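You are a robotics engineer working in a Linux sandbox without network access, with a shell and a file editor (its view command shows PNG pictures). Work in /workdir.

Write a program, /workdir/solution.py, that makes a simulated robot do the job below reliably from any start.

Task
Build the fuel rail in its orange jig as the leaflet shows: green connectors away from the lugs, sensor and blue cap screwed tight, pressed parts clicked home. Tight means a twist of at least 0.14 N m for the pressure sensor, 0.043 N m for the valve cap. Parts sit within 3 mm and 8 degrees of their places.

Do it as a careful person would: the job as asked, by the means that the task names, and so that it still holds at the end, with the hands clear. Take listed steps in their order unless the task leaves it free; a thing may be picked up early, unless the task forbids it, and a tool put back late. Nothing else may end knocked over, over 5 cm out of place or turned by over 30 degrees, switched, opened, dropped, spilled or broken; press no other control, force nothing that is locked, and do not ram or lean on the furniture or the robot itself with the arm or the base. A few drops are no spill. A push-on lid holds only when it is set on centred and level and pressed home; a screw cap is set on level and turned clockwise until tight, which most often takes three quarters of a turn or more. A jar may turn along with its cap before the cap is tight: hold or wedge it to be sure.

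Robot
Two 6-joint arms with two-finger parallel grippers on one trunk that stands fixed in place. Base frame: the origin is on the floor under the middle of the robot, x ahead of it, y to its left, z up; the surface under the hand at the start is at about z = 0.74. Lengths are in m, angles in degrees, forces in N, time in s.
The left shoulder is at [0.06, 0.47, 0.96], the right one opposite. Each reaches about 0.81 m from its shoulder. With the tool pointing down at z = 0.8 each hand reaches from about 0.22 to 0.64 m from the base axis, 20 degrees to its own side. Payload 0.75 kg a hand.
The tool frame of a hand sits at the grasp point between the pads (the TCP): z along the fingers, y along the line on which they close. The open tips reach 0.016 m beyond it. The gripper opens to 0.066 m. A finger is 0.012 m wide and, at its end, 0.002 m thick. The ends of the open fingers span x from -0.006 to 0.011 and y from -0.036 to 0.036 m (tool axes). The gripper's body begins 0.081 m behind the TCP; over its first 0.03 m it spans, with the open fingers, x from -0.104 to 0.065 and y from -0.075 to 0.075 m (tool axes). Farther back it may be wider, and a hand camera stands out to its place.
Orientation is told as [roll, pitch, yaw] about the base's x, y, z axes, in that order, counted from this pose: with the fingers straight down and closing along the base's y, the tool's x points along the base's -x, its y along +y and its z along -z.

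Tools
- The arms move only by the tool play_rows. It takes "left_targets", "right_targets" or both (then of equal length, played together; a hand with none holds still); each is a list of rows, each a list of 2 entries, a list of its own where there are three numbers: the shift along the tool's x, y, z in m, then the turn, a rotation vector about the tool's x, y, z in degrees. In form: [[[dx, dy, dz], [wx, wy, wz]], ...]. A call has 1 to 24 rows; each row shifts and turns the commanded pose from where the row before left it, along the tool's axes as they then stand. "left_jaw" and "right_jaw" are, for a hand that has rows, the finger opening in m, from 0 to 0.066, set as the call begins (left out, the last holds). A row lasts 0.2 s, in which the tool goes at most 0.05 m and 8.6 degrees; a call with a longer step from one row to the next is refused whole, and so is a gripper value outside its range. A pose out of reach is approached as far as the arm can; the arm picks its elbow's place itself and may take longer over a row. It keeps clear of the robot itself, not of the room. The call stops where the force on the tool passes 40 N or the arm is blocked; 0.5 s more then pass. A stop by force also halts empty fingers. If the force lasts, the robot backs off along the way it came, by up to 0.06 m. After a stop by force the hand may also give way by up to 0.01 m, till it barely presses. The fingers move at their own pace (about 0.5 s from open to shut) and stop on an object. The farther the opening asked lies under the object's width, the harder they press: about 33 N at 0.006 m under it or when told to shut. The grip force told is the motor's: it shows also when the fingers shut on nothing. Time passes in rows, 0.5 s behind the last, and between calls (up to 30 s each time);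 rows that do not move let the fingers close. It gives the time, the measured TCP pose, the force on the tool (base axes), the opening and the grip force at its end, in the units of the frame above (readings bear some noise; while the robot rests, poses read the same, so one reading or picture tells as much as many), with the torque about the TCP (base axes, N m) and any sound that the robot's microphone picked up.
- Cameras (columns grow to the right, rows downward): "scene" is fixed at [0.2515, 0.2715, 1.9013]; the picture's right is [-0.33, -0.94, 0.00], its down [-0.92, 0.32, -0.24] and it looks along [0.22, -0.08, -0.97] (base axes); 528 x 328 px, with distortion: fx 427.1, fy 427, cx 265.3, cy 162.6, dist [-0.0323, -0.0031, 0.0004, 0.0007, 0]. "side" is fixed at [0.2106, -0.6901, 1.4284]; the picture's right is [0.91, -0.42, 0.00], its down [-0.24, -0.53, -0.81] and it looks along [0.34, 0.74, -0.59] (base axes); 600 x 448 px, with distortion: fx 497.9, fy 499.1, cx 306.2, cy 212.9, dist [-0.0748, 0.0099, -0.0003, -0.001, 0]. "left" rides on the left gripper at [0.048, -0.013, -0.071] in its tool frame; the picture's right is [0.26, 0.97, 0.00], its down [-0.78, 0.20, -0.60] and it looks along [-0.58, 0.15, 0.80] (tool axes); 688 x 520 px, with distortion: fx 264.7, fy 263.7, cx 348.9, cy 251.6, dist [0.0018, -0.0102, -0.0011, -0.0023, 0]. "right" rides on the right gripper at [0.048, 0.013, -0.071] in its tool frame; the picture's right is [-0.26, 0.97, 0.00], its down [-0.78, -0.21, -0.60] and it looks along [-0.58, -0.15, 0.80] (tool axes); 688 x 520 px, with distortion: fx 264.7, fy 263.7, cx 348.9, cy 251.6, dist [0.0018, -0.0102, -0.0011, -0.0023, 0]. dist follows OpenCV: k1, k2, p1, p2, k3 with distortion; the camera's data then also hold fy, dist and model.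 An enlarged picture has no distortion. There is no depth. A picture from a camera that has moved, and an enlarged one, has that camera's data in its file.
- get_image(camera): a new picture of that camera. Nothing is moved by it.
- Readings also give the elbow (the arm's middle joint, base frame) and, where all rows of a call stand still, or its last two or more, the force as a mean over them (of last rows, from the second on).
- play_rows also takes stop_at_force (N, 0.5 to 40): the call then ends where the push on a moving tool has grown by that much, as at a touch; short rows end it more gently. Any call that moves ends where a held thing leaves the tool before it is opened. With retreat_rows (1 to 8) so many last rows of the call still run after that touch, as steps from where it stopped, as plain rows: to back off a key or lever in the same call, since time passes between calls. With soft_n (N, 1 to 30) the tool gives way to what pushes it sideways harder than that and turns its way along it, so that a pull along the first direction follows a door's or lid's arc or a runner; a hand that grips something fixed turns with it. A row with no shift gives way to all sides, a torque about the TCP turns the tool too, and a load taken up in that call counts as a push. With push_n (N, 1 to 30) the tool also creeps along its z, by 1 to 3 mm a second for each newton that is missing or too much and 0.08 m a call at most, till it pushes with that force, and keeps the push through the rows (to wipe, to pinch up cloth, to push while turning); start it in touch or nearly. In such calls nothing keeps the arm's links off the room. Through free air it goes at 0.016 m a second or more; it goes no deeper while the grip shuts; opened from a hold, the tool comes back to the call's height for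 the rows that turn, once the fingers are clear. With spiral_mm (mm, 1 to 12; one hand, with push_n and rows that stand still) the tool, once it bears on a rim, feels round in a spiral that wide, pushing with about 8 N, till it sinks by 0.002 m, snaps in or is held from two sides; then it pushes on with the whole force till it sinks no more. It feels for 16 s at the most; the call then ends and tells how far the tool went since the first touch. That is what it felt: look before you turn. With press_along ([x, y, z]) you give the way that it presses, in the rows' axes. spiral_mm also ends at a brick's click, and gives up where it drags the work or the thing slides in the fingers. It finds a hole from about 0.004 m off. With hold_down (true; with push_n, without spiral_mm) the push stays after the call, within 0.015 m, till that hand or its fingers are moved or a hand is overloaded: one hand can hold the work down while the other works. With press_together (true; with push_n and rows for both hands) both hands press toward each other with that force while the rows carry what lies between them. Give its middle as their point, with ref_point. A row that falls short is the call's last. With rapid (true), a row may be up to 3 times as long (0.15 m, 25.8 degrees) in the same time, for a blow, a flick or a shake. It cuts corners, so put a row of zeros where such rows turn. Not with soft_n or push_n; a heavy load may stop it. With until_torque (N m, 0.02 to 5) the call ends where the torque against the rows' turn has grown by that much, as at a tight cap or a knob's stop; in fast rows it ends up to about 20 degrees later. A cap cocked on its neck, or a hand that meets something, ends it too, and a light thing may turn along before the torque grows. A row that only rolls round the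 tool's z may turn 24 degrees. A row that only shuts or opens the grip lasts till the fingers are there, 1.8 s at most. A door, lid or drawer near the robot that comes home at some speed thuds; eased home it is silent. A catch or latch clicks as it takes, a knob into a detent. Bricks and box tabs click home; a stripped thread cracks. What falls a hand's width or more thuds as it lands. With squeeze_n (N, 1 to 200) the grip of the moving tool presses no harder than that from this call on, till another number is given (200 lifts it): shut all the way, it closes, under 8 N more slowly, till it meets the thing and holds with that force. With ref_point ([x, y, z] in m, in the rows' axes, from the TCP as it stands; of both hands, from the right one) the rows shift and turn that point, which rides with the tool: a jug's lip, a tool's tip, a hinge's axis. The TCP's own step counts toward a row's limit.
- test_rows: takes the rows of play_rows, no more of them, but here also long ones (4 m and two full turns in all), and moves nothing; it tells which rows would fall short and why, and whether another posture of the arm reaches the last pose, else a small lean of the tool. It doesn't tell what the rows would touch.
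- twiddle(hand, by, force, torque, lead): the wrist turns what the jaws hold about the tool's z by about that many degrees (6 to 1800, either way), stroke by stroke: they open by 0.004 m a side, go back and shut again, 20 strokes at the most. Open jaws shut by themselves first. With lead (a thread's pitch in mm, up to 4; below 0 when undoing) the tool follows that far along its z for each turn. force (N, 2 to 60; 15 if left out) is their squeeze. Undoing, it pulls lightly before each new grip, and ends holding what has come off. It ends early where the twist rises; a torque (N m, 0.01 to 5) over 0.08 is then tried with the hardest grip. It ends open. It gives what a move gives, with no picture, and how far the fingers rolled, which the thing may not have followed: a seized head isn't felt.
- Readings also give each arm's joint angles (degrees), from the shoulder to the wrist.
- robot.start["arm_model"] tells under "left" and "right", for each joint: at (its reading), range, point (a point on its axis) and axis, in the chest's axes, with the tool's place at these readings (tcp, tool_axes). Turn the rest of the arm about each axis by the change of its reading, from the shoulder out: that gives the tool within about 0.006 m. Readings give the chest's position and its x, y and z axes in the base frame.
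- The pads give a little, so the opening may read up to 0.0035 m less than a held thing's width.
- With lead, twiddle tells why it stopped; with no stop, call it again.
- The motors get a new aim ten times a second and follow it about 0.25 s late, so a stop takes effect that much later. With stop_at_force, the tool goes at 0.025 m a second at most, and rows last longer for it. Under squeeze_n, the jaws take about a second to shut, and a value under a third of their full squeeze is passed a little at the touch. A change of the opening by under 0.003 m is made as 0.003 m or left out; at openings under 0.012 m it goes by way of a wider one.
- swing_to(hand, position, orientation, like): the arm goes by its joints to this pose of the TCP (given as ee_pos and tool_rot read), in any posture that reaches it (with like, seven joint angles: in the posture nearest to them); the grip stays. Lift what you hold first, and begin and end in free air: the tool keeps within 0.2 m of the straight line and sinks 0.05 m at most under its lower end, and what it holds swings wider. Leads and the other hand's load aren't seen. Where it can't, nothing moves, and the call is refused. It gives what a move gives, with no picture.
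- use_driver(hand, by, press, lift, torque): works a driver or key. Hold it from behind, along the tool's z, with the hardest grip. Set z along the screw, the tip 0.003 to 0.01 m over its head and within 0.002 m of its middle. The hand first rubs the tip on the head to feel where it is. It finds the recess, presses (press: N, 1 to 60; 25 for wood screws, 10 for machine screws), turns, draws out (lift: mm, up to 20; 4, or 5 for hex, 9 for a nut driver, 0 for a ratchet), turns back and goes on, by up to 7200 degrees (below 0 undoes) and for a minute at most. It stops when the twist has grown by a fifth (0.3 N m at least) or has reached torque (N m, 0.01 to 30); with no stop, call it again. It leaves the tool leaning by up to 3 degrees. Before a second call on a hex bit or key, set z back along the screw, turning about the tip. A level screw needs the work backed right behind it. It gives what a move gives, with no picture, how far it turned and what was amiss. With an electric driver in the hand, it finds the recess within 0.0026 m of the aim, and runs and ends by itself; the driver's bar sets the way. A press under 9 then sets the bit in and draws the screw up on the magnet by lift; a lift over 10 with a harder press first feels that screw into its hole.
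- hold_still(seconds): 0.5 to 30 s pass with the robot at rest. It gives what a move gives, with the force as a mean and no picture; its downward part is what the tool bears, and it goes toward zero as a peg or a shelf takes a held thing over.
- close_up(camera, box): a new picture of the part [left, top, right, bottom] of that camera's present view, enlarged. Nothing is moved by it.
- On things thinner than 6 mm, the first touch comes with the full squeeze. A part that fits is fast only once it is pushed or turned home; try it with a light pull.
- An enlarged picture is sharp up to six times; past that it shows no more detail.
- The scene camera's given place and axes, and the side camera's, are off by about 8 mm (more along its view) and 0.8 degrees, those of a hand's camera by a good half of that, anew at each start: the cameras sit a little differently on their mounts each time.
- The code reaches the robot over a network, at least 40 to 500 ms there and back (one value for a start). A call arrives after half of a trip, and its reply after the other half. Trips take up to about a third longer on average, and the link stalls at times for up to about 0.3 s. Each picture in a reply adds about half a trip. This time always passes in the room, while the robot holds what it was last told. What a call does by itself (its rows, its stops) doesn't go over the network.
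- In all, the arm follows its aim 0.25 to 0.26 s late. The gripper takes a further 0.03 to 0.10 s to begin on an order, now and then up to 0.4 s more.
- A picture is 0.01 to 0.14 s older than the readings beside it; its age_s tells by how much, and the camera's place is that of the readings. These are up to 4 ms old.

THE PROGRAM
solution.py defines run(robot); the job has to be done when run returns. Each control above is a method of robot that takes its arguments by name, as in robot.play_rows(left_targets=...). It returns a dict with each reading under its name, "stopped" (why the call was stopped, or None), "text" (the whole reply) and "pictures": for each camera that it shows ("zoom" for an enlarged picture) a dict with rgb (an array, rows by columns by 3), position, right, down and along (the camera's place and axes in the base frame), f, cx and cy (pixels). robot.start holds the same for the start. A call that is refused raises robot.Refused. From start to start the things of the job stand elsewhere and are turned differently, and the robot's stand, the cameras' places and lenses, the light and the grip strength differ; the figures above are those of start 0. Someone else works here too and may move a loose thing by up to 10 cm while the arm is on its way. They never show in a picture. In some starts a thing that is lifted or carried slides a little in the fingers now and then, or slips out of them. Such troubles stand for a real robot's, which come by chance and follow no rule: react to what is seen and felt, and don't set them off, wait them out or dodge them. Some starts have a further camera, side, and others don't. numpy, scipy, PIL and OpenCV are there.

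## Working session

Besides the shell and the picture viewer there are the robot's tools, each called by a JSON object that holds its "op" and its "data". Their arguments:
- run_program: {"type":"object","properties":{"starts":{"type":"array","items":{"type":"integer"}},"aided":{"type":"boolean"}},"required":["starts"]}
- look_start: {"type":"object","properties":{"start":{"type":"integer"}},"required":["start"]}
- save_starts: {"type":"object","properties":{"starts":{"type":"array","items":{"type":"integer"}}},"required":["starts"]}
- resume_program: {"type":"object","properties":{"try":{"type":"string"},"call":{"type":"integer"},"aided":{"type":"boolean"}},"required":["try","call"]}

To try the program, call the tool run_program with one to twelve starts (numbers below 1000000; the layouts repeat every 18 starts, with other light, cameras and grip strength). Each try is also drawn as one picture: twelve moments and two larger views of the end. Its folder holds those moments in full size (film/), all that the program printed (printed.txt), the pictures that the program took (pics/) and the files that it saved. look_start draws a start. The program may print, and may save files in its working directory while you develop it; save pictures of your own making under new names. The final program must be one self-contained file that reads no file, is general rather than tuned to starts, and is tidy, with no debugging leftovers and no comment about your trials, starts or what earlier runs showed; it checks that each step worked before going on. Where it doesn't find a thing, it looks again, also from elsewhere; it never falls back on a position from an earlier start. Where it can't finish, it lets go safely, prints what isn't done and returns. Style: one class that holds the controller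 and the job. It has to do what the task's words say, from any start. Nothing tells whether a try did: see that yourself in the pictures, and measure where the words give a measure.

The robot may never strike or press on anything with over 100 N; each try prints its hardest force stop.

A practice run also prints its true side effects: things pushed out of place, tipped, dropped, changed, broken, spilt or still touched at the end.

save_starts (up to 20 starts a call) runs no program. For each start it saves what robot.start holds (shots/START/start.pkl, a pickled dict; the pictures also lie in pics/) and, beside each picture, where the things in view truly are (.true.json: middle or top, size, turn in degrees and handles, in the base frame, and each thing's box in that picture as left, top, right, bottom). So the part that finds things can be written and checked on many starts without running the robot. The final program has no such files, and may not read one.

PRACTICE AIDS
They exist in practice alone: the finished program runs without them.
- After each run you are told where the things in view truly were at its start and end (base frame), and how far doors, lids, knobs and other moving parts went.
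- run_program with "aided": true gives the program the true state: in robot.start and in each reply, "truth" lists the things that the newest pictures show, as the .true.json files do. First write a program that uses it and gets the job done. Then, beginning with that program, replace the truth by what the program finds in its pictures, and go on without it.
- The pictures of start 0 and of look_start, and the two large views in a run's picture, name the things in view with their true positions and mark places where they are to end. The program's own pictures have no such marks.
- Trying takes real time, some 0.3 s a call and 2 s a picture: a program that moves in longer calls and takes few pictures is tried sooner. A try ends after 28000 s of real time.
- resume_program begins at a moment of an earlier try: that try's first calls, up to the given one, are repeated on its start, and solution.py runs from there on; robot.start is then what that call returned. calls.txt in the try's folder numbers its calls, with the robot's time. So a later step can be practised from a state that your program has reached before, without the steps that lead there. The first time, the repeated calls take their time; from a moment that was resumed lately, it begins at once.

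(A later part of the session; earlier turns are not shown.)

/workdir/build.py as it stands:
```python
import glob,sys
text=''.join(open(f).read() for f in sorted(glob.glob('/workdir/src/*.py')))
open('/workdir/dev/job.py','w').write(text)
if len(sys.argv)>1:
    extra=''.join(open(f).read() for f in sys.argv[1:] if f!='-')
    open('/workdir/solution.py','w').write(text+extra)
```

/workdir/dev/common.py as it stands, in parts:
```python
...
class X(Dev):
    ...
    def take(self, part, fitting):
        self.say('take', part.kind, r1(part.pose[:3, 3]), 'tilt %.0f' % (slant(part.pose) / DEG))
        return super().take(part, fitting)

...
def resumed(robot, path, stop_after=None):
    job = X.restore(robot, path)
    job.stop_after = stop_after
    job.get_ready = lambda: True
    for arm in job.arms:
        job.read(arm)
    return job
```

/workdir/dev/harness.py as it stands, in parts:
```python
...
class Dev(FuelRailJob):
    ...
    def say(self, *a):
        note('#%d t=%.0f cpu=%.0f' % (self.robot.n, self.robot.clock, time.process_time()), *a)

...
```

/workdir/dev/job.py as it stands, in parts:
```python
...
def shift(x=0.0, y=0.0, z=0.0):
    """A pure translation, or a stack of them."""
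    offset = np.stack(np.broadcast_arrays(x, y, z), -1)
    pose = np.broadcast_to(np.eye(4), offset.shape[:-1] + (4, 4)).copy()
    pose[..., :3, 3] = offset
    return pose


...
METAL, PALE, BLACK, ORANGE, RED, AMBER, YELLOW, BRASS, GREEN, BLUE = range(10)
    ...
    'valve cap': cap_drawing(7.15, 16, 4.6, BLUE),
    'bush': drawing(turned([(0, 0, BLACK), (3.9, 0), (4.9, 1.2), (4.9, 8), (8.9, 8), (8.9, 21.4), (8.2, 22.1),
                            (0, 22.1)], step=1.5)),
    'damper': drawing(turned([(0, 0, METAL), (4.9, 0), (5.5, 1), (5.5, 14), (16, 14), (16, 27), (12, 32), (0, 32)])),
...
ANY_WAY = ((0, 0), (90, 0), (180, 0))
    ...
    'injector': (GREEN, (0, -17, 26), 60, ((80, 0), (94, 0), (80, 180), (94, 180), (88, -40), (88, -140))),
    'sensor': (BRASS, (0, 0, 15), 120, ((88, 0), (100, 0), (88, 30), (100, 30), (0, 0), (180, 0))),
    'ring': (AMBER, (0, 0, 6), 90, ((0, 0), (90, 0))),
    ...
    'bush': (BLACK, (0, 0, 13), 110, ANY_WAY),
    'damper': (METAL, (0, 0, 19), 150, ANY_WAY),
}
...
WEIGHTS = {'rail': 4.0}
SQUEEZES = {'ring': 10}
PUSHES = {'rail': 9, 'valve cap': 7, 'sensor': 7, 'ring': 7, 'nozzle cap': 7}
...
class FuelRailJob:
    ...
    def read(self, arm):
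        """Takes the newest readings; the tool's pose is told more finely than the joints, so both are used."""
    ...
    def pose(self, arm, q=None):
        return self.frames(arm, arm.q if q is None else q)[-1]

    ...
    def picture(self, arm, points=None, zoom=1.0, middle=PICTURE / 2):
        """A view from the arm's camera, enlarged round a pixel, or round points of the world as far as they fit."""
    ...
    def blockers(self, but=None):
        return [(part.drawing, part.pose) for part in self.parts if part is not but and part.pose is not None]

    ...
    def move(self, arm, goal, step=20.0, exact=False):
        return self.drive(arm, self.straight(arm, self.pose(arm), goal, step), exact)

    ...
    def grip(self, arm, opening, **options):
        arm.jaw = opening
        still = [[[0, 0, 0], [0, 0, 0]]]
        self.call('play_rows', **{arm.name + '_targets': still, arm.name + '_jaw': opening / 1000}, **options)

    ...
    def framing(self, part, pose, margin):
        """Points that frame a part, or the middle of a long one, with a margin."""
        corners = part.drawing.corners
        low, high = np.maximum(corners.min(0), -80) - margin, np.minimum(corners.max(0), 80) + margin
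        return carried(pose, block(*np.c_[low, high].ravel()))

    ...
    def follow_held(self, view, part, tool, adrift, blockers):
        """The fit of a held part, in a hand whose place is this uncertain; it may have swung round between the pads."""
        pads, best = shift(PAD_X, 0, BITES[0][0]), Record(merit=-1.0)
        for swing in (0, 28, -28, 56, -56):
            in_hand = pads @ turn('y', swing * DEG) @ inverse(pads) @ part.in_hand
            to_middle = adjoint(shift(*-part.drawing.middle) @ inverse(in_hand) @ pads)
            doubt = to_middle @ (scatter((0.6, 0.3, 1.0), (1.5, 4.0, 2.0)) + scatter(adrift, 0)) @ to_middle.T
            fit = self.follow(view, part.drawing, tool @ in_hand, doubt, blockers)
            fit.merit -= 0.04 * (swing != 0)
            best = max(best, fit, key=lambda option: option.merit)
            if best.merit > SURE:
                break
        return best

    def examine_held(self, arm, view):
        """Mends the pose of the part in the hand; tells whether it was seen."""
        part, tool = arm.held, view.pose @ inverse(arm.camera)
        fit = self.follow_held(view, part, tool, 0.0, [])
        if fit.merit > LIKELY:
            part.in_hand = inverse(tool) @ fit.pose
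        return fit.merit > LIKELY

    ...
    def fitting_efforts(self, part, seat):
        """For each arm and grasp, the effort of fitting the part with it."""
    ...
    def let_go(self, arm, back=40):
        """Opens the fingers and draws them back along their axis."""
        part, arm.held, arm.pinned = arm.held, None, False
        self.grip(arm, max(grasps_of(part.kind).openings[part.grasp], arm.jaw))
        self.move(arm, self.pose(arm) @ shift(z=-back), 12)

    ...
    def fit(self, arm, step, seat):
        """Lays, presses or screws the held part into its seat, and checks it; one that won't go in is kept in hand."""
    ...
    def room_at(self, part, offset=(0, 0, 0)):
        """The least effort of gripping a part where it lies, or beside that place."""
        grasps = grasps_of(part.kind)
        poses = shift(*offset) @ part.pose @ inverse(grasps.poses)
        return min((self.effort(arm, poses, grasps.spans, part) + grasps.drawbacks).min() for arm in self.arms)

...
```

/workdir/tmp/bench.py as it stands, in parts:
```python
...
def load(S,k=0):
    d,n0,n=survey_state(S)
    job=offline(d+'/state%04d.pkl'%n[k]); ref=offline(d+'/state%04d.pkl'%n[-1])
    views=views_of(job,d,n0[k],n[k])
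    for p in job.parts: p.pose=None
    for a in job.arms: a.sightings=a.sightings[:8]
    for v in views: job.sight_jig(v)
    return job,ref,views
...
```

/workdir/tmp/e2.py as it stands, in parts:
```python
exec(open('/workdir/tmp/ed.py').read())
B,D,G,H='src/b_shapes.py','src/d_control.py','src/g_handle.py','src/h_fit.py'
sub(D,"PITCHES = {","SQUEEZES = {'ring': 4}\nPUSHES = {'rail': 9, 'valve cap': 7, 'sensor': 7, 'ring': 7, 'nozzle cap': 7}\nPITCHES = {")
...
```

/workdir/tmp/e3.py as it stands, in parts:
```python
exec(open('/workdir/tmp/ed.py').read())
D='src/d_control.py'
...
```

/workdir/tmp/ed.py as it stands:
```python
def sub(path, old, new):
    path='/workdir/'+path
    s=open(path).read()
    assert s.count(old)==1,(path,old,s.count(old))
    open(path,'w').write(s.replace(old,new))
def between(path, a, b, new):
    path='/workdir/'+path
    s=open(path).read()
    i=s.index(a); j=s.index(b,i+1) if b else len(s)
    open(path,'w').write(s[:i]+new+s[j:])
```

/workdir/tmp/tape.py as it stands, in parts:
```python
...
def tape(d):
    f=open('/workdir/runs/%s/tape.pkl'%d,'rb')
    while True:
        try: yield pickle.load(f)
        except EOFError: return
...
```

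View /workdir/tmp/m.png

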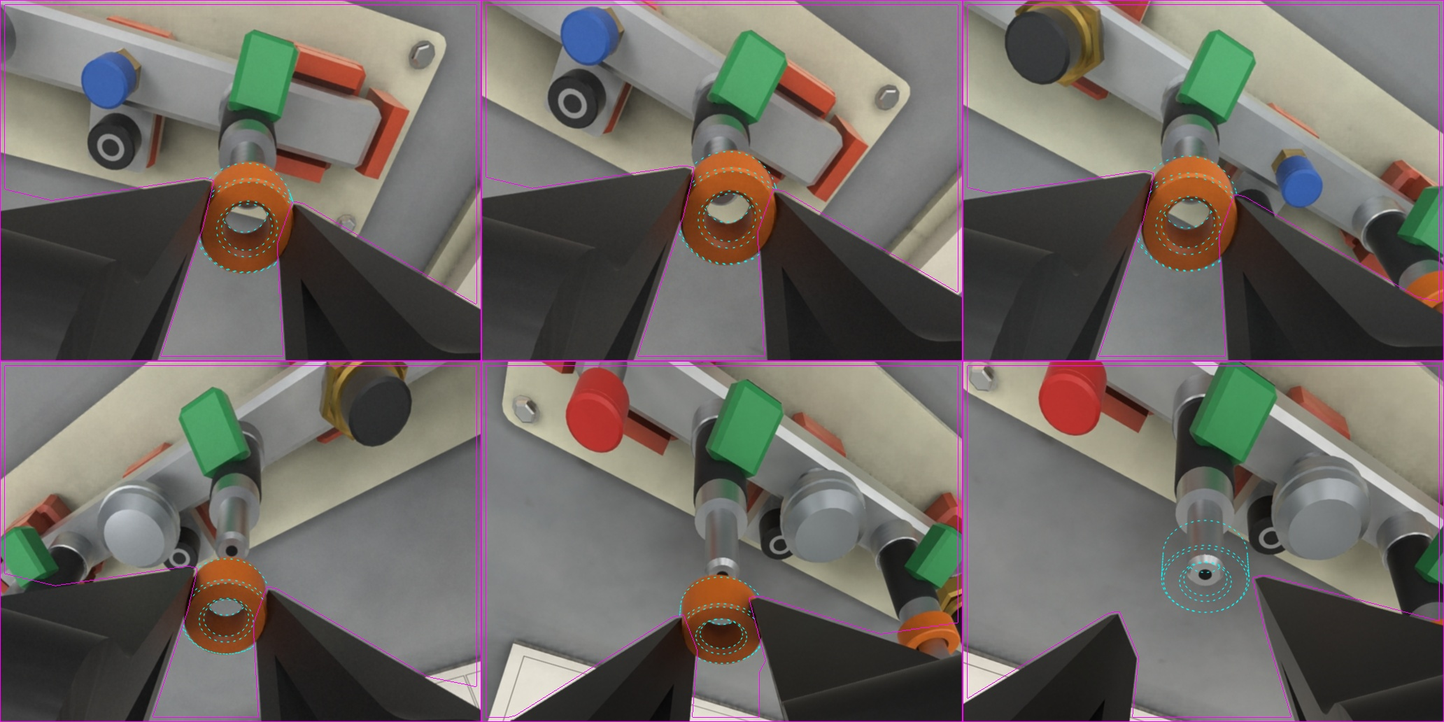

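```bash
cd /workdir && grep -n "SQUEEZES" src_bak1/*.py | head -3; grep -l "STEP ring" runs/*/log.txt; for f in $(grep -l "STEP ring" runs/0[0-3][0-8]*/log.txt); do echo == $f; grep -m1 "^SQUEEZES" $(dirname $f)/solution.py; awk '/STEP ring/{p=1} /STEP nozzle/{p=0} p' $f | grep -E "close_on|push|LOST|inspect|follow ring" | cut -c1-190 | head -40; done
```

```text
src_bak1/d_control.py:13:SQUEEZES = {'ring': 4}
src_bak1/g_handle.py:135:            self.grip(arm, 0.0, squeeze_n=SQUEEZES.get(part.kind, 200))
runs/032_start0/log.txt
runs/036_start2/log.txt
runs/036_start5/log.txt
runs/039_start0/log.txt
runs/039_start10/log.txt
runs/039_start9/log.txt
== runs/032_start0/log.txt
#768 t=1620 cpu=23   follow ring f0768_101.jpg merit 0.82 [-0.2 -0.1  0.1] [0.1 0.  0. ]
#773 t=1629 cpu=24   close_on left w 21.0 end 0 lean 0 open 29.8 FAILED q [ 34.  21. 117.  -1.  42.  16.]
#775 t=1631 cpu=24   follow ring f0775_102.jpg merit 0.82 [-1.1  0.8  0.1] [0.1 0.  0. ]
#780 t=1641 cpu=24   close_on left w 21.0 end 0 lean 0 open 29.8 FAILED q [ 34.  21. 117.  -1.  42.  16.]
#782 t=1644 cpu=25   follow ring f0782_103.jpg merit 0.82 [-0.2  0.   0. ] [ 0.1  0.  -0. ]
#787 t=1654 cpu=25   close_on left w 21.0 end 0 lean 0 open 29.8 FAILED q [ 15.  20. 118.  -2.  42.  12.]
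#789 t=1656 cpu=26   follow ring f0789_104.jpg merit 0.82 [0.3 1.  0. ] [ 0.1  0.  -0. ]
#794 t=1665 cpu=26   close_on left w 21.0 end 0 lean 0 open 29.8 FAILED q [ 15.  21. 117.  -2.  42.  13.]
#796 t=1668 cpu=26   follow ring f0796_105.jpg merit 0.82 [0.1 0.4 0.1] [0.1 0.  0. ]
#801 t=1677 cpu=26   close_on left w 21.0 end 0 lean 0 open 29.8 FAILED q [ 34.  21. 117.  -2.  42.  17.]
#803 t=1682 cpu=27   follow ring f0803_106.jpg merit 0.81 [-0.1  0.1  0.1] [ 0.   0.1 -0. ]
#808 t=1691 cpu=27   close_on left w 21.0 end 0 lean 0 open 30.4 FAILED q [-24.  25. 109.  -2.  46.  18.]
#810 t=1695 cpu=28   follow ring f0810_107.jpg merit 0.82 [-0.4  0.2  0. ] [ 0.1  0.  -0. ]
#815 t=1704 cpu=28   close_on left w 21.0 end 0 lean 0 open 29.8 FAILED q [ 15.  20. 118.  -2.  42.  12.]
#817 t=1708 cpu=29   follow ring f0817_108.jpg merit 0.81 [ 0.5 -0.1  0.1] [ 0.  0. -0.]
#822 t=1718 cpu=29   close_on left w 21.0 end 0 lean 0 open 30.4 FAILED q [-24.  25. 109.  -2.  46.  18.]
#824 t=1722 cpu=29   follow ring f0824_109.jpg merit 0.83 [-1.2  0.1  0. ] [0.1 0.  0. ]
#829 t=1731 cpu=29   close_on left w 21.0 end 0 lean 0 open 29.4 FAILED q [ 34.  21. 117.  -2.  42.  16.]
#831 t=1735 cpu=30   follow ring f0831_110.jpg merit 0.82 [-0.5  0.6  0. ] [ 0.  0. -0.]
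#836 t=1745 cpu=30   close_on left w 21.0 end 0 lean 0 open 30.4 FAILED q [-24.  25. 109.  -2.  46.  18.]
#838 t=1748 cpu=31   follow ring f0838_111.jpg merit 0.82 [-0.2  0.2  0. ] [ 0.1  0.  -0. ]
#843 t=1758 cpu=31   close_on left w 21.0 end 0 lean 0 open 29.8 FAILED q [ 15.  20. 117.  -2.  42.  12.]
#845 t=1760 cpu=32   follow ring f0845_112.jpg merit 0.81 [0.4 0.4 0. ] [0.1 0.  0. ]
#850 t=1770 cpu=32   close_on left w 21.0 end 0 lean 0 open 29.4 FAILED q [ 34.  20. 117.  -2.  42.  17.]
#852 t=1774 cpu=32   follow ring f0852_113.jpg merit 0.82 [0.6 0.3 0.1] [ 0.   0.1 -0. ]
#857 t=1783 cpu=33   close_on left w 21.0 end 0 lean 0 open 30.4 FAILED q [-24.  25. 109.  -2.  46.  18.]
#859 t=1787 cpu=33   follow ring f0859_114.jpg merit 0.83 [ 0.1 -0.3  0. ] [ 0.  0. -0.]
#864 t=1796 cpu=33   close_on left w 21.0 end 0 lean 0 open 29.8 FAILED q [ 15.  20. 118.  -2.  42.  12.]
== runs/036_start2/log.txt
SQUEEZES = {'ring': 4}
#676 t=1420 cpu=116   follow ring f0676_79.jpg merit 0.83 [-0.3  0.   0. ] [0.1 0.  0. ]
#679 t=1426 cpu=116   close_on left w 21.0 end 0 lean 0 open 18.7 [-0.7  0.5] q [ 9. 48. 73. -2. 59. 12.]
#682 t=1432 cpu=117   follow ring f0682_80.jpg merit 0.61 [-0.4  0.7 -3.4] [ 0.9 -0.4  0.4]
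#696 t=1451 cpu=117   push left at [-0.  -0.5 24.9] 3:21.9 3:17.9 3:14.4 3:12.6 3:10.1 3:7.3 3:4.9 3:3.1 3:0.5 3:-1.3 3:-2.2 no click [-0.1  1.2 -2.3] open 19.8 q [44. 48. 53. -1. 80. 47.]
#699 t=1454 cpu=117   follow ring f0699_83.jpg merit 0.80 [0.5 0.3 0.2] [-0.3  0.1  0.3]
#699 t=1454 cpu=117   inspect (array([0.5, 0.2, 0.2]), array([0.3, 0. ]))
#701 t=1461 cpu=119   follow ring f0701_84.jpg merit 0.81 [-0.5  0.   0. ] [0.  0.1 0. ]
#704 t=1467 cpu=119   close_on left w 21.0 end 0 lean -10 open 19.6 [1.6 1.2] q [ 3. 44. 83.  2. 63. 19.]
#708 t=1478 cpu=120   follow ring f0708_85.jpg merit 0.63 [-0.4 -1.  -0.6] [-0.4  0.6 -0.2]
#710 t=1480 cpu=120   follow ring f0710_87.jpg merit 0.71 [ 0.  -0.2 -0.4] [-0.1  0.  -0. ]
#715 t=1487 cpu=120   push left at [-0.5  0.2 24.4] 3:20.8 no click [-0.4 -0.4 21. ] open 0.0 q [  52.   54.   38.   -6.   79. -154.]
#717 t=1490 cpu=120 LOST ring
#734 t=1511 cpu=124   follow ring f0734_89.jpg merit 0.80 [0.2 0.1 0. ] [-0. -0. -0.]
#737 t=1517 cpu=124   close_on left w 21.0 end 0 lean -10 open 19.1 [ 0.2 -1.1] q [ 55.  45.  82. -14.  56. -70.]
#740 t=1523 cpu=124   follow ring f0740_90.jpg merit 0.57 [-0.7 -1.7 -2. ] [ 0.1  0.4 -0.3]
#742 t=1525 cpu=125   follow ring f0742_92.jpg merit 0.60 [-0.  -0.1 -0.2] [-0.1  0.1  0. ]
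#744 t=1527 cpu=125   follow ring f0744_94.jpg merit 0.59 [-0.  -0.1 -0.3] [-0.3  0.2  0. ]
#776 t=1572 cpu=126   push left at [-4.  -2.6 26.4] 3:18.7 3:11.0 3:7.5 3:7.2 5:7.2 7:7.2 no click [-0.2 -0.4  7.2] open 19.8 q [  52.   56.   37.   -6.   78. -154.]
#779 t=1575 cpu=126   follow ring f0779_97.jpg merit 0.66 [0.3 0.3 1.7] [-0.3 -0.2 -2.2]
#779 t=1575 cpu=126   inspect (array([0.3, 0.3, 8.9]), array([ 0.3, -0. ]))
#784 t=1590 cpu=127   follow ring f0784_98.jpg merit 0.70 [-0.3  0.9  0.2] [ 0.  0. -0.]
#787 t=1596 cpu=127   close_on right w 21.0 end 0 lean 10 open 20.1 [0.1 1.1] q [49. 53. 42.  3. 74.  8.]
#791 t=1601 cpu=127   push right at [0.  0.  7.2] 3:7.1 5:1.2 5:-3.3 no click [ 0.5 -0.4 -3.2] open 19.9 q [49. 53. 43.  3. 72.  8.]
#794 t=1604 cpu=127   follow ring f0794_100.jpg merit 0.61 [0.4 0.4 9.8] [-0.3  0.3  1.2]
#794 t=1604 cpu=127   inspect (array([0.4, 0.4, 9.8]), array([ 0.4, -0. ]))
#796 t=1606 cpu=127   follow ring f0796_101.jpg merit 0.65 [0.2 0.1 0.1] [ 0.  0. -0.]
#799 t=1612 cpu=127   close_on right w 21.0 end 0 lean 10 open 20.4 [-0.5  1.4] q [49. 52. 44.  3. 72.  7.]
#805 t=1620 cpu=128   push right at [ 0.  -0.  10.3] 3:9.9 5:9.9 7:3.3 7:1.8 7:1.5 no click [ 0.3 -0.9  2.7] open 20.3 q [49. 53. 43.  3. 73.  7.]
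#808 t=1623 cpu=128   follow ring f0808_103.jpg merit 0.59 [0.3 0.6 7.4] [ 0.4  0.3 -1.1]
#808 t=1623 cpu=128   inspect (array([0.2, 0.6, 8.9]), array([ 0.5, -0. ]))
#810 t=1625 cpu=128   follow ring f0810_104.jpg merit 0.59 [0.2 0.1 0.2] [ 0.   0.  -0.1]
#813 t=1631 cpu=128   close_on right w 21.0 end 0 lean 10 open 20.3 [ 0.6 -1.8] q [49. 52. 45.  3. 71.  9.]
#818 t=1638 cpu=128   push right at [0.  0.  8.6] 3:8.2 5:2.1 5:-0.7 5:-5.8 no click [-0.2 -0.4 -4.8] open 19.8 q [49. 54. 44.  3. 71.  8.]
#821 t=1641 cpu=129   follow ring f0821_106.jpg merit 0.62 [-0.2  0.3  9.9] [-0.3  0.4  0.4]
#821 t=1641 cpu=129   inspect (array([-0.2,  0.3,  9.9]), array([ 0.5, -0. ]))
#823 t=1643 cpu=129   follow ring f0823_107.jpg merit 0.69 [-0.   0.4  0.1] [ 0.  0. -0.]
#826 t=1650 cpu=129   close_on right w 21.0 end 0 lean 10 open 20.3 [ 0.3 -0.1] q [49. 52. 43.  3. 74.  8.]
#833 t=1658 cpu=129   push right at [ 0.   0.  14.8] 3:11.3 3:11.0 5:10.9 7:8.9 7:4.8 7:-2.4 no click [ 0.3 -0.6  1.1] open 19.9 q [49. 54. 42.  3. 73.  8.]
#836 t=1661 cpu=130   follow ring f0836_109.jpg merit 0.61 [0.1 0.1 9.9] [-0.3  0.5  3. ]
#836 t=1661 cpu=130   inspect (array([0.1, 0.1, 9.9]), array([ 0.6, -0. ]))
== runs/036_start5/log.txt
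SQUEEZES = {'ring': 4}
#655 t=1280 cpu=102   follow ring f0655_84.jpg merit 0.83 [-0.1  0.6  0.1] [ 0.1 -0.  -0. ]
#658 t=1286 cpu=102   close_on left w 21.0 end 0 lean 0 open 18.7 [-1.4 -0.7] q [ 44.  31. 108.  -0.  40.  11.]
#661 t=1291 cpu=103   follow ring f0661_85.jpg merit 0.59 [-0.1 -0.3 -1.8] [-1.  -1.4  0.2]
#674 t=1307 cpu=103   push left at [-0.7  0.1 24.8] 3:21.2 3:17.2 3:12.7 3:10.4 3:7.7 3:4.7 3:2.1 3:-0.3 3:-1.1 5:-3.0 no click [-0.7 -0.2 -3. ] open 20.2 q [28. 35. 76. -2. 68. 41.]
#677 t=1309 cpu=103   follow ring f0677_88.jpg merit 0.76 [-0.2 -0.6  0. ] [-0.2 -0.1  0.1]
#677 t=1309 cpu=103   inspect (array([-0.2, -0.6,  0. ]), array([0.2, 0. ]))
#679 t=1315 cpu=105   follow ring f0679_89.jpg merit 0.82 [-0.9  0.6  0.1] [ 0.   0.1 -0. ]
#682 t=1320 cpu=105   close_on left w 21.0 end 0 lean 0 open 18.2 [-1.3 -1.2] q [ -9.  23. 126.  -0.  31.  18.]
#685 t=1327 cpu=105   follow ring f0685_90.jpg merit 0.57 [-0.9  1.9 -0.7] [ 1.2 -0.9  0.3]
#702 t=1348 cpu=106   push left at [ 0.2  0.4 26.6] 3:20.9 3:19.9 5:19.1 7:17.0 7:8.6 7:3.7 7:2.4 7:-2.0 no click [-0.9 -0.1 -2. ] open 19.8 q [36. 48. 54. -1. 80. 49.]
#705 t=1351 cpu=106   follow ring f0705_93.jpg merit 0.75 [-0.2 -0.3  0.1] [-0.3 -0.   2.1]
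#705 t=1351 cpu=106   inspect (array([-0.2, -0.3,  0.1]), array([ 0.3, -0. ]))
#707 t=1357 cpu=107   follow ring f0707_94.jpg merit 0.78 [-0.6  1.   0.1] [0.1 0.1 0. ]
#710 t=1362 cpu=108   close_on left w 21.0 end 0 lean -10 open 19.2 [-0.3 -0.6] q [ -2.  17. 139.  -2.  34.  -4.]
#713 t=1369 cpu=108   follow ring f0713_95.jpg merit 0.62 [-0.2 -0.3 -1.1] [ 0.7  0.6 -0.2]
#723 t=1381 cpu=108   push left at [ 0.2 -0.3 28.1] 3:20.2 3:19.1 3:19.1 5:16.5 5:10.4 5:3.8 5:-2.6 no click [-2.3 -0.3 -2.8] open 20.3 q [ 41.  54.  42.   5.  76. 143.]
#726 t=1384 cpu=108   follow ring f0726_98.jpg merit 0.79 [-0.5 -0.3  0.3] [ 0.1 -0.2 -5.6]
#726 t=1384 cpu=108   inspect (array([-0.5, -0.2,  0.3]), array([0.2, 0. ]))
```

```bash
cd /workdir && awk '/STEP injector/{p=1} p' runs/039_start10/log.txt | cut -c1-200 | grep -v "follow r\|follow inj" | head -150
```

```text
#620 t=1237 cpu=152 STEP injector [-139.5    0. ]
#620 t=1237 cpu=153 take injector [-216.1 -178.9    8.6] tilt 90
#626 t=1253 cpu=153   close_on left w 16.7 end 1 lean -100 open 15.5 [1.1 1.5] q [58. 57. 56.  3. 79. 17.]
#627 t=1255 cpu=153 meeting cost 3.8 fitting 1.8
#635 t=1272 cpu=154   close_on right w 15.6 end 0 lean 10 open 14.2 [ 2.2 -1. ] q [ 66.  20.  95. -36.  32. -94.]
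#637 t=1276 cpu=154 handed [False, True] [25.4, 14.2]
   #653 play_rows: heard: snap
#654 t=1303 cpu=155   push right at [ 0.2  0.2 13.2] 3:11.8 3:8.1 3:5.4 3:1.6 3:1.5 5:1.5 7:1.4 9:1.4 12:0.5 CLICK [0.3 0.8 0.5] open 14.2 q [43. 52. 48. -2. 69.  7.]
#657 t=1306 cpu=155   inspect (array([ 0.1, -0.1,  0.4]), array([0.1, 0.2]))
#657 t=1306 cpu=155 checkpoint injector DONE
#657 t=1306 cpu=155 STEP injector [-46.5   0. ]
#657 t=1306 cpu=156 take injector [-365.8 -153.6    8. ] tilt 89
#663 t=1322 cpu=156   close_on left w 16.7 end 1 lean -120 open 15.5 [0.7 0.3] q [34. 43. 92. 31. 65. 50.]
#664 t=1324 cpu=157 meeting cost 3.3 fitting 0.3
#671 t=1338 cpu=157   close_on right w 15.6 end 0 lean 0 open 14.2 [ 0.4 -0.5] q [26. 31. 97. 73. 67. 63.]
#673 t=1342 cpu=157 handed [False, True] [25.4, 14.2]
   #686 play_rows: heard: snap
#687 t=1366 cpu=157   push right at [ 0.8 -0.1 12.4] 3:9.6 3:8.7 5:5.7 5:1.7 5:1.4 7:0.4 CLICK [-0.1  0.9  0.4] open 14.2 q [ 36.  47.  57.  -1.  77. -39.]
#690 t=1369 cpu=158   inspect (array([0.2, 0. , 0.6]), array([ 0.1, -0.6]))
#690 t=1369 cpu=158 checkpoint injector DONE
#690 t=1369 cpu=158 STEP injector [46.5  0. ]
#690 t=1369 cpu=159 take injector [-230.5  -74.5    8.1] tilt 91
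#696 t=1386 cpu=159   close_on left w 16.7 end 1 lean -90 open 15.5 [0.4 0.1] q [50. 51. 69.  2. 49. 89.]
#697 t=1388 cpu=160 meeting cost 1.7 fitting 0.3
#704 t=1402 cpu=160   close_on right w 15.6 end 0 lean 0 open 14.2 [ 0.5 -0.3] q [  45.   33.   85.   28.   31. -104.]
#706 t=1406 cpu=160 handed [False, True] [22.4, 14.2]
   #719 play_rows: heard: snap
#720 t=1430 cpu=161   push right at [ 0.   0.5 13.4] 3:10.6 3:7.5 3:4.8 3:1.8 3:1.4 5:1.4 7:0.4 CLICK [ 0.1 -0.4  0.4] open 14.2 q [26. 37. 76.  0. 68. 38.]
#723 t=1433 cpu=161   inspect (array([0. , 0.1, 0.5]), array([ 0.2, -0.2]))
#723 t=1433 cpu=161 checkpoint injector DONE
#723 t=1433 cpu=161 STEP injector [139.5   0. ]
#723 t=1433 cpu=162 take injector [-503.   189.8    8. ] tilt 92
#729 t=1449 cpu=162   close_on left w 16.7 end 1 lean -120 open 15.5 [-0.4  1.8] q [ 10.  62.  52.  26.  42. 109.]
#730 t=1450 cpu=162 meeting cost 3.4 fitting 0.3
#738 t=1467 cpu=162   close_on right w 15.6 end 0 lean 0 open 14.2 [ 0.8 -0.2] q [ 28.  24. 100.  74.  49. 113.]
#740 t=1471 cpu=162 handed [False, True] [22.4, 14.2]
   #757 play_rows: heard: snap
#758 t=1501 cpu=163   push right at [-0.4 -0.3 11.7] 3:9.4 3:9.1 5:6.1 5:3.2 5:1.6 5:1.5 7:1.3 9:1.3 12:0.3 CLICK [-0.1  1.3  0.2] open 14.2 q [ 16.  30.  87.   1.  63. -59.]
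#761 t=1504 cpu=164   inspect (array([0.1, 0. , 0.4]), array([ 0.1, -0.1]))
#761 t=1504 cpu=164 checkpoint injector DONE
#761 t=1504 cpu=164 STEP ring [-139.5    0. ]
#761 t=1504 cpu=165 take ring [-330.5 -152.4    0. ] tilt 0
#767 t=1519 cpu=165   close_on left w 21.0 end 0 lean 0 open 18.2 [-0.3 -0.6] q [ 49.  39.  93.  -0.  51. -10.]
#774 t=1536 cpu=172 put down True [-233.4 -224.1   -0.2]
#774 t=1536 cpu=173 take ring [-233.4 -224.1   -0.2] tilt 0
#781 t=1555 cpu=174   close_on right w 21.0 end 0 lean 10 open 17.2 [0.1 0.5] q [ 66.  48.  74.   2.  49. -10.]
#799 t=1579 cpu=175   push right at [-0.5 -0.3 27.5] 3:21.3 3:20.9 5:20.9 7:18.3 7:17.1 7:14.6 7:11.9 7:11.4 no click [ 0.2  0.2 12.7] open 19.5 q [44. 54. 38. -4. 81. -3.]
#802 t=1582 cpu=176   inspect (array([-0.1, -0.7,  1. ]), array([ 0.5, -0. ]))
#802 t=1582 cpu=176 checkpoint ring DONE
#802 t=1582 cpu=176 STEP ring [-46.5   0. ]
#802 t=1582 cpu=177 take ring [-356.   -16.6    0.1] tilt 0
#808 t=1598 cpu=177   close_on left w 21.0 end 0 lean 0 open 17.2 [-0.7 -1.8] q [36. 53. 65.  0. 65. -7.]
#815 t=1617 cpu=184 put down True [-181.2 -177.3   -0.2]
#815 t=1617 cpu=185 take ring [-181.2 -177.3   -0.2] tilt 0
#822 t=1636 cpu=185   close_on right w 21.0 end 0 lean 0 open 17.5 [-1.4 -1. ] q [59. 50. 70. -1. 61.  9.]
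#836 t=1656 cpu=186   push right at [-0.4  0.6 28.7] 3:25.5 3:21.6 3:19.2 3:19.2 5:19.0 7:10.7 7:6.9 7:6.0 no click [-0.2  0.4  6. ] open 19.5 q [36. 46. 55. -3. 80. -9.]
#839 t=1659 cpu=187   inspect (array([ 0.1, -1.1,  1.6]), array([ 0.1, -0. ]))
#839 t=1659 cpu=187 checkpoint ring DONE
#839 t=1659 cpu=187 STEP ring [46.5  0. ]
#839 t=1659 cpu=187 take ring [-374.9   56.9    0.2] tilt 0
#845 t=1675 cpu=188   close_on left w 21.0 end 0 lean 10 open 18.2 [1.  1.2] q [30. 56. 58.  0. 58.  2.]
#852 t=1693 cpu=195 LOST ring
#852 t=1693 cpu=195 survey [-148.56 -190.78    0.  ] 71.52443057161611
#860 t=1706 cpu=195 views 4
#860 t=1706 cpu=196 surveyed; missing [] rss 474 148
#860 t=1706 cpu=196 put down True [-146.9 -192.2   -0.4]
#860 t=1706 cpu=197 take ring [-146.9 -192.2   -0.4] tilt 0
#865 t=1716 cpu=197   close_on right w 21.0 end 0 lean 0 open 18.2 [0.5 0.5] q [58. 44. 82.  0. 55. 13.]
#880 t=1738 cpu=198   push right at [ 0.5  0.  25.7] 3:21.7 3:20.8 5:14.3 5:12.2 5:8.3 5:4.7 5:4.2 7:-0.5 7:-0.7 no click [-0.1 -0.5 -0.3] open 19.5 q [ 27.  36.  75.  -1.  70. -18.]
#883 t=1741 cpu=199   inspect (array([-0.2,  0.4,  0.3]), array([0.3, 0. ]))
#883 t=1741 cpu=199 checkpoint ring DONE
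#883 t=1741 cpu=199 STEP ring [139.5   0. ]
#883 t=1741 cpu=199 take ring [-236.6   -1.    -0.1] tilt 0
#889 t=1757 cpu=200   close_on left w 21.0 end 0 lean 20 open 17.5 [ 0.1 -1. ] q [ 42.  58.  56.   8.  50. -21.]
#898 t=1787 cpu=214 put down True [-178.8 -237.7   -0.2]
#898 t=1787 cpu=215 take ring [-178.8 -237.7   -0.2] tilt 0
#904 t=1804 cpu=215   close_on right w 21.0 end 0 lean 0 open 18.2 [-0.9  0.3] q [65. 43. 83. -0. 54. 12.]
#920 t=1827 cpu=216   push right at [ 0.6 -0.8 23.4] 3:21.4 3:20.5 5:17.8 5:12.4 5:8.1 5:4.3 5:0.9 5:-1.2 5:-1.4 7:-2.8 no click [-0.2  0.7 -2.9] open 20.5 q [ 17.  29.  88.  -1.  64. -29.]
#923 t=1830 cpu=217   inspect (array([ 0. , -0.5,  0. ]), array([0.1, 0. ]))
#923 t=1830 cpu=217 checkpoint ring DONE
#923 t=1830 cpu=217 STEP nozzle cap [-139.5    0. ]
#923 t=1830 cpu=218 take nozzle cap [-400.2    5.4    0.2] tilt 0
#926 t=1840 cpu=219   follow nozzle cap f0926_162.jpg merit 0.84 [-0.2  0.3 -0. ] [ 0. -0.  0.]
#929 t=1845 cpu=219   close_on left w 14.8 end 0 lean 0 open 13.5 [0.1 0.6] q [ 31.  51.  67.   0.  65. -13.]
#932 t=1866 cpu=235   follow nozzle cap f0932_163.jpg merit 0.81 [-0.1  0.  -0.4] [-0.1  0.  -0. ]
#936 t=1872 cpu=235 put down True [-268.5 -227.4   -0.1]
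#936 t=1872 cpu=237 take nozzle cap [-268.5 -227.4   -0.1] tilt 0
#940 t=1886 cpu=237   follow nozzle cap f0940_164.jpg merit 0.85 [ 1.2 -0.  -0. ] [ 0.  0. -0.]
#943 t=1891 cpu=238   close_on right w 14.8 end 0 lean 10 open 13.5 [1.  0.7] q [67. 54. 62.  1. 55. -6.]
#946 t=1897 cpu=238   follow nozzle cap f0946_165.jpg merit 0.79 [-0.2  0.3 -1. ] [-0.6 -0.4 -0. ]
#956 t=1909 cpu=238   push right at [ 0.1 -0.3 11.9] 3:8.6 3:7.9 5:5.7 5:5.6 7:2.8 7:0.6 7:0.6 no click [0.3 0.5 2. ] open 13.5 q [42. 52. 42.  0. 76. -3.]
#959 t=1912 cpu=239   follow nozzle cap f0959_168.jpg merit 0.83 [-0.1 -0.1 -0.2] [ 0.2  0.1 -0. ]
#959 t=1912 cpu=239   inspect (array([-0.1, -0. ,  0.4]), array([ 0.2, -0. ]))
#959 t=1912 cpu=239 checkpoint nozzle cap DONE
#959 t=1912 cpu=239 STEP nozzle cap [-46.5   0. ]
#959 t=1912 cpu=239 take nozzle cap [-406.6   99.5    0.3] tilt 0
#962 t=1923 cpu=240   follow nozzle cap f0962_169.jpg merit 0.85 [-0.3  0.4 -0.1] [0. 0. 0.]
#965 t=1928 cpu=240   close_on left w 14.8 end 0 lean 20 open 13.9 [-0.4 -0.3] q [25. 54. 63.  3. 45. -5.]
#968 t=1947 cpu=254   follow nozzle cap f0968_170.jpg merit 0.86 [-0.   0.2 -0.4] [ 0.1 -0.2  0. ]
#972 t=1953 cpu=254 put down True [-143.6 -160.7   -0.1]
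#972 t=1953 cpu=255 take nozzle cap [-143.6 -160.7   -0.1] tilt 0
#976 t=1966 cpu=256   follow nozzle cap f0976_171.jpg merit 0.85 [ 0.5 -1.5 -0. ] [ 0.  0. -0.]
#979 t=1971 cpu=256   close_on right w 14.8 end 0 lean 0 open 13.5 [-0.8 -0.1] q [55. 45. 78. -0. 57.  6.]
#982 t=1976 cpu=256   follow nozzle cap f0982_172.jpg merit 0.84 [-0.1  0.4  0.2] [-0.2  0.  -0. ]
#996 t=1994 cpu=257   push right at [ 0.2  0.4 16. ] 3:13.7 3:11.5 3:9.0 3:8.5 5:5.5 5:0.2 5:-0.0 7:-0.0 no click [ 0.6  0.1 -0. ] open 13.5 q [35. 46. 55. -0. 81. 20.]
#999 t=1997 cpu=257   follow nozzle cap f0999_175.jpg merit 0.84 [ 0.6 -0.6 -0.2] [0.3 0.3 2.3]
#999 t=1997 cpu=257   inspect (array([ 0.6, -0.5, -0.2]), array([ 0.4, -0. ]))
#999 t=1997 cpu=257 checkpoint nozzle cap DONE
#999 t=1997 cpu=257 STEP nozzle cap [46.5  0. ]
#999 t=1997 cpu=258 take nozzle cap [-252.2   41.8   -0.1] tilt 0
#1002 t=2008 cpu=258   follow nozzle cap f1002_176.jpg merit 0.78 [ 0.7  0.3 -0.1] [-0. -0. -0.]
#1005 t=2012 cpu=258   close_on left w 14.8 end 0 lean 30 open 13.5 [0.1 0.2] q [ 35.  61.  52.  26.  50. -54.]
#1008 t=2031 cpu=272   follow nozzle cap f1008_177.jpg merit 0.75 [-1.  -0.2 -1.1] [-1.8  6.7  0.3]
#1012 t=2038 cpu=272 put down True [-113.4 -137.9   -0.1]
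#1012 t=2038 cpu=273 take nozzle cap [-113.4 -137.9   -0.1] tilt 0
#1015 t=2050 cpu=274   follow nozzle cap f1015_178.jpg merit 0.85 [ 2.2  0.3 -0. ] [ 0. -0.  0.]
#1018 t=2055 cpu=274   close_on right w 14.8 end 0 lean 0 open 13.9 [0.2 1. ] q [51. 44. 82. -0. 56. 13.]
#1021 t=2061 cpu=274   follow nozzle cap f1021_179.jpg merit 0.82 [-0.   0.1 -0.1] [-0.3 -0.1  0. ]
#1033 t=2076 cpu=275   push right at [ 0.2  0.7 14.6] 3:12.1 3:9.5 3:8.5 3:5.3 3:2.2 3:0.3 3:0.0 5:-0.1 7:-0.1 no click [ 0.4 -0.3 -0.1] open 13.9 q [27. 35. 74. -0. 72. -4.]
#1036 t=2079 cpu=275   follow nozzle cap f1036_182.jpg merit 0.83 [ 0.2 -0.4 -0.1] [ 0.1  0.  -0.2]
#1036 t=2079 cpu=275   inspect (array([ 0.2, -0.4, -0.1]), array([ 0.1, -0. ]))
#1036 t=2079 cpu=275 checkpoint nozzle cap DONE
#1036 t=2079 cpu=275 STEP nozzle cap [139.5   0. ]
#1036 t=2079 cpu=275 take nozzle cap [-248.   118.4    0.2] tilt 0
#1039 t=2089 cpu=275   follow nozzle cap f1039_183.jpg merit 0.85 [-0.2  1.  -0.1] [ 0.  -0.   0.1]
#1042 t=2094 cpu=275   close_on left w 14.8 end 0 lean 40 open 13.5 [-0.4  0.1] q [ 38.  66.  45. -10.  32.  17.]
#1045 t=2111 cpu=286   follow nozzle cap f1045_184.jpg merit 0.84 [-0.3  0.2 -1.2] [ 0.3  2.  -0.2]
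#1049 t=2118 cpu=286 put down True [ -75.8 -119.    -0.1]
#1049 t=2118 cpu=288 take nozzle cap [ -75.8 -119.    -0.1] tilt 0
#1053 t=2132 cpu=288   follow nozzle cap f1053_185.jpg merit 0.85 [2.4 0.6 0. ] [-0.  0.  0.]
#1056 t=2137 cpu=289   close_on right w 14.8 end 0 lean 0 open 13.9 [-0.8  0.5] q [ 46.  41.  87.  -1.  53. -18.]
#1059 t=2142 cpu=289   follow nozzle cap f1059_186.jpg merit 0.84 [-0.2  0.3  0.1] [ 0.2  0.1 -0. ]
#1071 t=2157 cpu=289   push right at [-0.9 -0.  15.1] 3:11.3 3:8.4 3:7.0 3:3.5 3:1.3 3:0.2 3:0.1 5:0.0 7:0.0 no click [-0.   0.3  0. ] open 13.9 q [ 17.  28.  86.  -0.  67. -29.]
#1074 t=2160 cpu=289   follow nozzle cap f1074_189.jpg merit 0.83 [-0.  -0.6 -0.2] [ 0.4  0.  -3.2]
#1074 t=2160 cpu=289   inspect (array([-0. , -0.5, -0.2]), array([ 0.4, -0. ]))
#1074 t=2160 cpu=289 checkpoint nozzle cap DONE
```

```bash
cd /workdir && cat > tmp/crop.py <<'EOF'
import sys, pickle, cv2, numpy as np
def shots(path):
    f=open(path,'rb'); n=-1
    while True:
        try: name,k,r=pickle.load(f)
        except EOFError: return
        n+=1
        if name=='close_up': yield n,r['pictures']['zoom']
def get(run, ns):
    out={}
    for n,p in shots('/workdir/runs/%s/tape.pkl'%run):
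        if n in ns: out[n]=cv2.imdecode(p['rgb'],1)[...,::-1]
    return out
EOF
python3 - <<'EOF'
import sys; sys.path.insert(0,'/workdir/tmp')
from crop import *
a=get('039_start5',[458,461,469,419,427,492]); b=get('039_start12',[542,512,550])
ims=[a[458],a[461],a[469],a[427],b[542],b[550]]
ims=[np.clip(255*(i/255.)**0.6,0,255).astype(np.uint8)[60:460,144:544] for i in ims]
cv2.imwrite('/workdir/tmp/m.png',np.vstack([np.hstack(ims[:3]),np.hstack(ims[3:])]))
EOF
```

```text
(no output)
```

View /workdir/tmp/m.png

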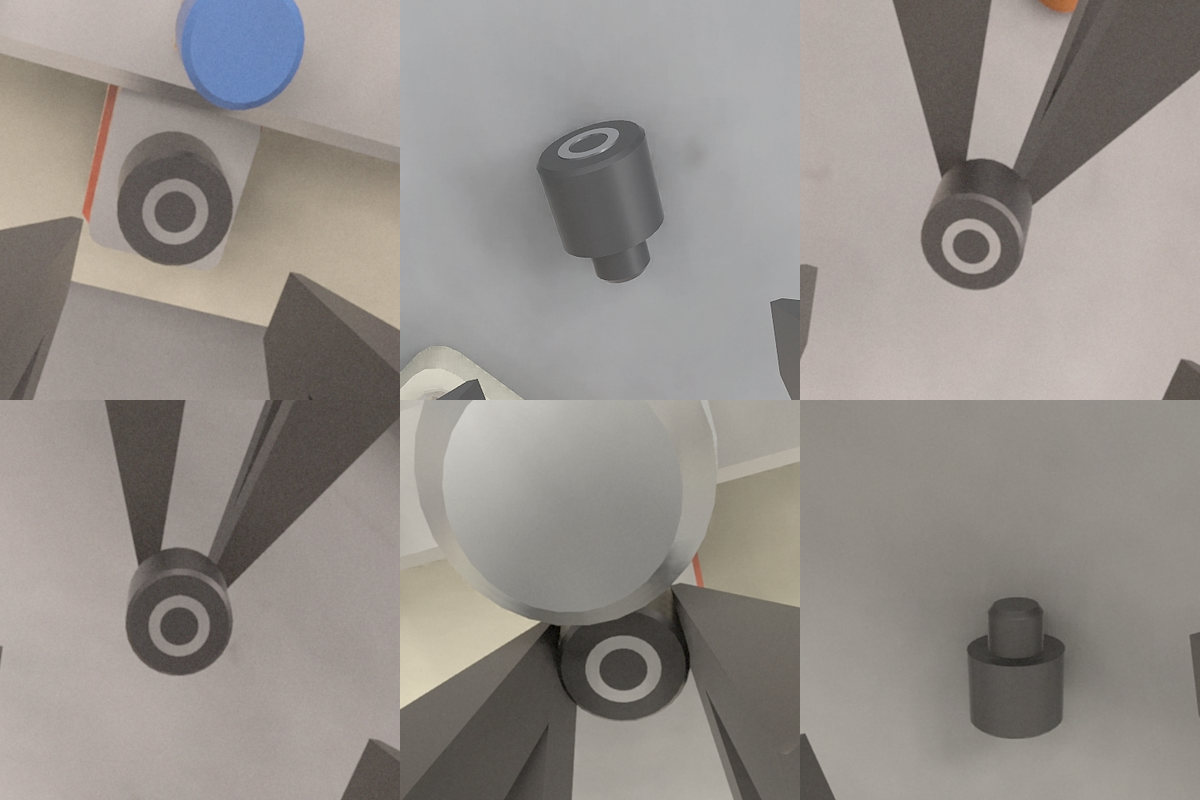

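```bash
cd /workdir && rm -rf src_bak2 && cp -r src src_bak2 && cat > tmp/e1.py <<'EOF'
exec(open('/workdir/tmp/ed.py').read())
B,C,D,F,G,H=['/workdir/src/%s.py'%n for n in ('b_shapes','c_vision','d_control','f_find','g_handle','h_fit')]
sub(B,"""(8.9, 21.4), (8.2, 22.1),
                            (0, 22.1)], step=1.5)),""","""(8.9, 21.4), (8.2, 22.1),
                            (5.05, 22.1, METAL), (3.1, 22.1, BLACK), (0, 22.1)], step=1.5)),""")
sub(B,"(88, 30), (100, 30), (0, 0), (180, 0))),","(88, 30), (100, 30), (55, 0), (0, 0), (180, 0))),")
sub(B,"'damper': (METAL, (0, 0, 19), 150, ANY_WAY),","'damper': (METAL, (0, 0, 19), 150, (*ANY_WAY, (51, 0), (129, 0))),")
sub(D,"SQUEEZES = {'ring': 10}","SHUT = {'ring': 19.3}")
sub(G,"self.grip(arm, 0.0, squeeze_n=SQUEEZES.get(part.kind, 200))","self.grip(arm, SHUT.get(part.kind, 0.0))")
sub(F,"""            fit.merit -= 0.04 * (swing != 0)""","""            fit.merit += -0.06 if swing else 0.06""")
sub(F,"fit = self.follow_held(view, part, tool, 0.0, [])","fit = self.follow_held(view, part, tool, 0.0, self.blockers())")
EOF
python3 tmp/e1.py && cat > dev/exp40.py <<'EOF'


def trial(robot):
    job = resumed(robot, '/workdir/runs/039_start16/state0108.pkl')
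    step = job.steps[11]
    part = min([p for p in job.parts if p.kind == 'ring'], key=lambda p: job.room_at(p))
    for k, shut in enumerate((20.5, 20, 19.5, 19, 18.5, 18, 19.5, 19)):
        SHUT['ring'] = shut
        arm = job.take(part, job.fitting_efforts(part, step.seat))
        if not arm:
            continue
        job.say('SHUT', shut, 'open', arm.opening, 'force', job.reading[arm.name + '_finger_force'])
        here = job.pose(arm)
        job.move(arm, shift(z=40) @ here, 8)
        job.say('   lifted open', arm.opening, 'force', job.reading[arm.name + '_finger_force'])
        seen = job.examine_held(arm, job.picture(arm, job.framing(part, job.pose(arm) @ part.in_hand, 12), 3))
        job.move(arm, here, 4, True)
        part.pose = here @ part.in_hand
        part.pose = shift(*part.pose[:2, 3], 0)
        job.let_go(arm)
EOF
python3 build.py dev/harness.py dev/common.py dev/exp40.py
```

```text
Traceback (most recent call last):
  File "/workdir/tmp/e1.py", line 3, in <module>
    sub(B,"""(8.9, 21.4), (8.2, 22.1),
    ~~~^^^^^^^^^^^^^^^^^^^^^^^^^^^^^^^
  File "<string>", line 3, in sub
FileNotFoundError: [Errno 2] No such file or directory: '/workdir//workdir/src/b_shapes.py'
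Traceback (most recent call last):
  File "/workdir/build.py", line 5, in <module>
    extra=''.join(open(f).read() for f in sys.argv[1:] if f!='-')
  File "/workdir/build.py", line 5, in <genexpr>
    extra=''.join(open(f).read() for f in sys.argv[1:] if f!='-')
                  ~~~~^^^
FileNotFoundError: [Errno 2] No such file or directory: 'dev/exp40.py'
```

{"op": "resume_program", "data": {"try": "039_start16", "call": 108}}

```text
start 16: the program ran to its end; ended at 171 s after 0 calls; force stops 0; side effects: none; picture: runs/040_start16/film.png
truly, at the start (base frame, m): fuel rail middle [0.608, -0.188, 0.769], turned -88.0 degrees; cushion ring middle [0.669, 0.199, 0.745], turned -151.0 degrees; nozzle cap middle [0.551, 0.028, 0.749], turned -4.0 degrees; cushion ring middle [0.375, 0.163, 0.745], turned 105.0 degrees; nozzle cap middle [0.288, 0.213, 0.749], turned 156.0 degrees; cushion ring middle [0.53, -0.104, 0.745], turned 89.0 degrees; nozzle cap middle [0.433, 0.033, 0.749], turned 139.0 degrees; cushion ring middle [0.437, 0.173, 0.745], turned -125.0 degrees; nozzle cap middle [0.408, -0.033, 0.749], turned 18.0 degrees; fuel injector middle [0.688, 0.107, 0.748], turned -15.0 degrees; fuel injector middle [0.613, 0.154, 0.748], turned 103.0 degrees; fuel injector middle [0.496, -0.23, 0.756], turned -80.0 degrees; fuel injector middle [0.356, -0.143, 0.748], turned -178.0 degrees; pressure sensor middle [0.572, -0.556, 0.752], turned -16.0 degrees; pulse damper middle [0.631, -0.576, 0.756], turned 58.0 degrees; mounting bush middle [0.554, -0.443, 0.749], turned -11.0 degrees
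truly, at the end (base frame, m): fuel rail middle [0.608, -0.188, 0.769], turned -88.0 degrees; cushion ring middle [0.669, 0.199, 0.745], turned -151.0 degrees; nozzle cap middle [0.551, 0.028, 0.749], turned -4.0 degrees; cushion ring middle [0.375, 0.163, 0.745], turned 105.0 degrees; nozzle cap middle [0.288, 0.213, 0.749], turned 156.0 degrees; cushion ring middle [0.53, -0.104, 0.745], turned 89.0 degrees; nozzle cap middle [0.433, 0.033, 0.749], turned 139.0 degrees; cushion ring middle [0.437, 0.173, 0.745], turned -125.0 degrees; nozzle cap middle [0.408, -0.033, 0.749], turned 18.0 degrees; fuel injector middle [0.688, 0.107, 0.748], turned -15.0 degrees; fuel injector middle [0.613, 0.154, 0.748], turned 103.0 degrees; fuel injector middle [0.496, -0.23, 0.756], turned -80.0 degrees; fuel injector middle [0.356, -0.143, 0.748], turned -178.0 degrees; pressure sensor middle [0.572, -0.556, 0.752], turned -16.0 degrees; pulse damper middle [0.631, -0.576, 0.756], turned 58.0 degrees; mounting bush middle [0.554, -0.443, 0.749], turned -11.0 degrees
EXCEPTION  844, in __init__
    self.arms = [self.new_arm(name, side) for name, side in SIDES.items()]
                 ~~~~~~~~~~~~^^^^^^^^^^^^
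  File "solution.py", line 855, in new_arm
    self.camera_pose(self.reading['pictures'][name])
                     ~~~~~~~~~~~~~~~~~~~~~~~~^^^^^^
KeyError: 'left'
```

```bash
cd /workdir && cut -c1-200 runs/040_start16/log.txt
```

```text
Traceback (most recent call last):
  File "solution.py", line 2221, in run
    trial(robot)
    ~~~~~^^^^^^^
  File "solution.py", line 2398, in trial
    X(robot).run()
    ~^^^^^^^
  File "solution.py", line 2173, in __init__
    super().__init__(robot if type(robot).__name__ != 'Robot' else Tap(robot))
    ~~~~~~~~~~~~~~~~^^^^^^^^^^^^^^^^^^^^^^^^^^^^^^^^^^^^^^^^^^^^^^^^^^^^^^^^^^
  File "solution.py", line 844, in __init__
    self.arms = [self.new_arm(name, side) for name, side in SIDES.items()]
                 ~~~~~~~~~~~~^^^^^^^^^^^^
  File "solution.py", line 855, in new_arm
    self.camera_pose(self.reading['pictures'][name])
                     ~~~~~~~~~~~~~~~~~~~~~~~~^^^^^^
KeyError: 'left'
```

```bash
cd /workdir && sed -i "s#'/workdir/src/%s.py'#'src/%s.py'#" tmp/e1.py && python3 tmp/e1.py && cat > dev/exp40.py <<'EOF'


def trial(robot):
    job = resumed(robot, '/workdir/runs/039_start16/state0108.pkl')
    step = job.steps[11]
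    part = min([p for p in job.parts if p.kind == 'ring'], key=lambda p: job.room_at(p))
    for k, shut in enumerate((20.5, 20, 19.5, 19, 18.5, 18, 19.5, 19)):
        SHUT['ring'] = shut
        arm = job.take(part, job.fitting_efforts(part, step.seat))
        if not arm:
            continue
        job.say('SHUT', shut, 'open', arm.opening, 'force', job.reading[arm.name + '_finger_force'])
        here = job.pose(arm)
        job.move(arm, shift(z=40) @ here, 8)
        job.say('   lifted open', arm.opening, 'force', job.reading[arm.name + '_finger_force'])
        seen = job.examine_held(arm, job.picture(arm, job.framing(part, job.pose(arm) @ part.in_hand, 12), 3))
        job.move(arm, here, 4, True)
        part.pose = here @ part.in_hand
        part.pose = shift(*part.pose[:2, 3], 0)
        job.let_go(arm)
EOF
python3 build.py dev/harness.py dev/common.py dev/exp40.py && echo built
```

```text
built
```

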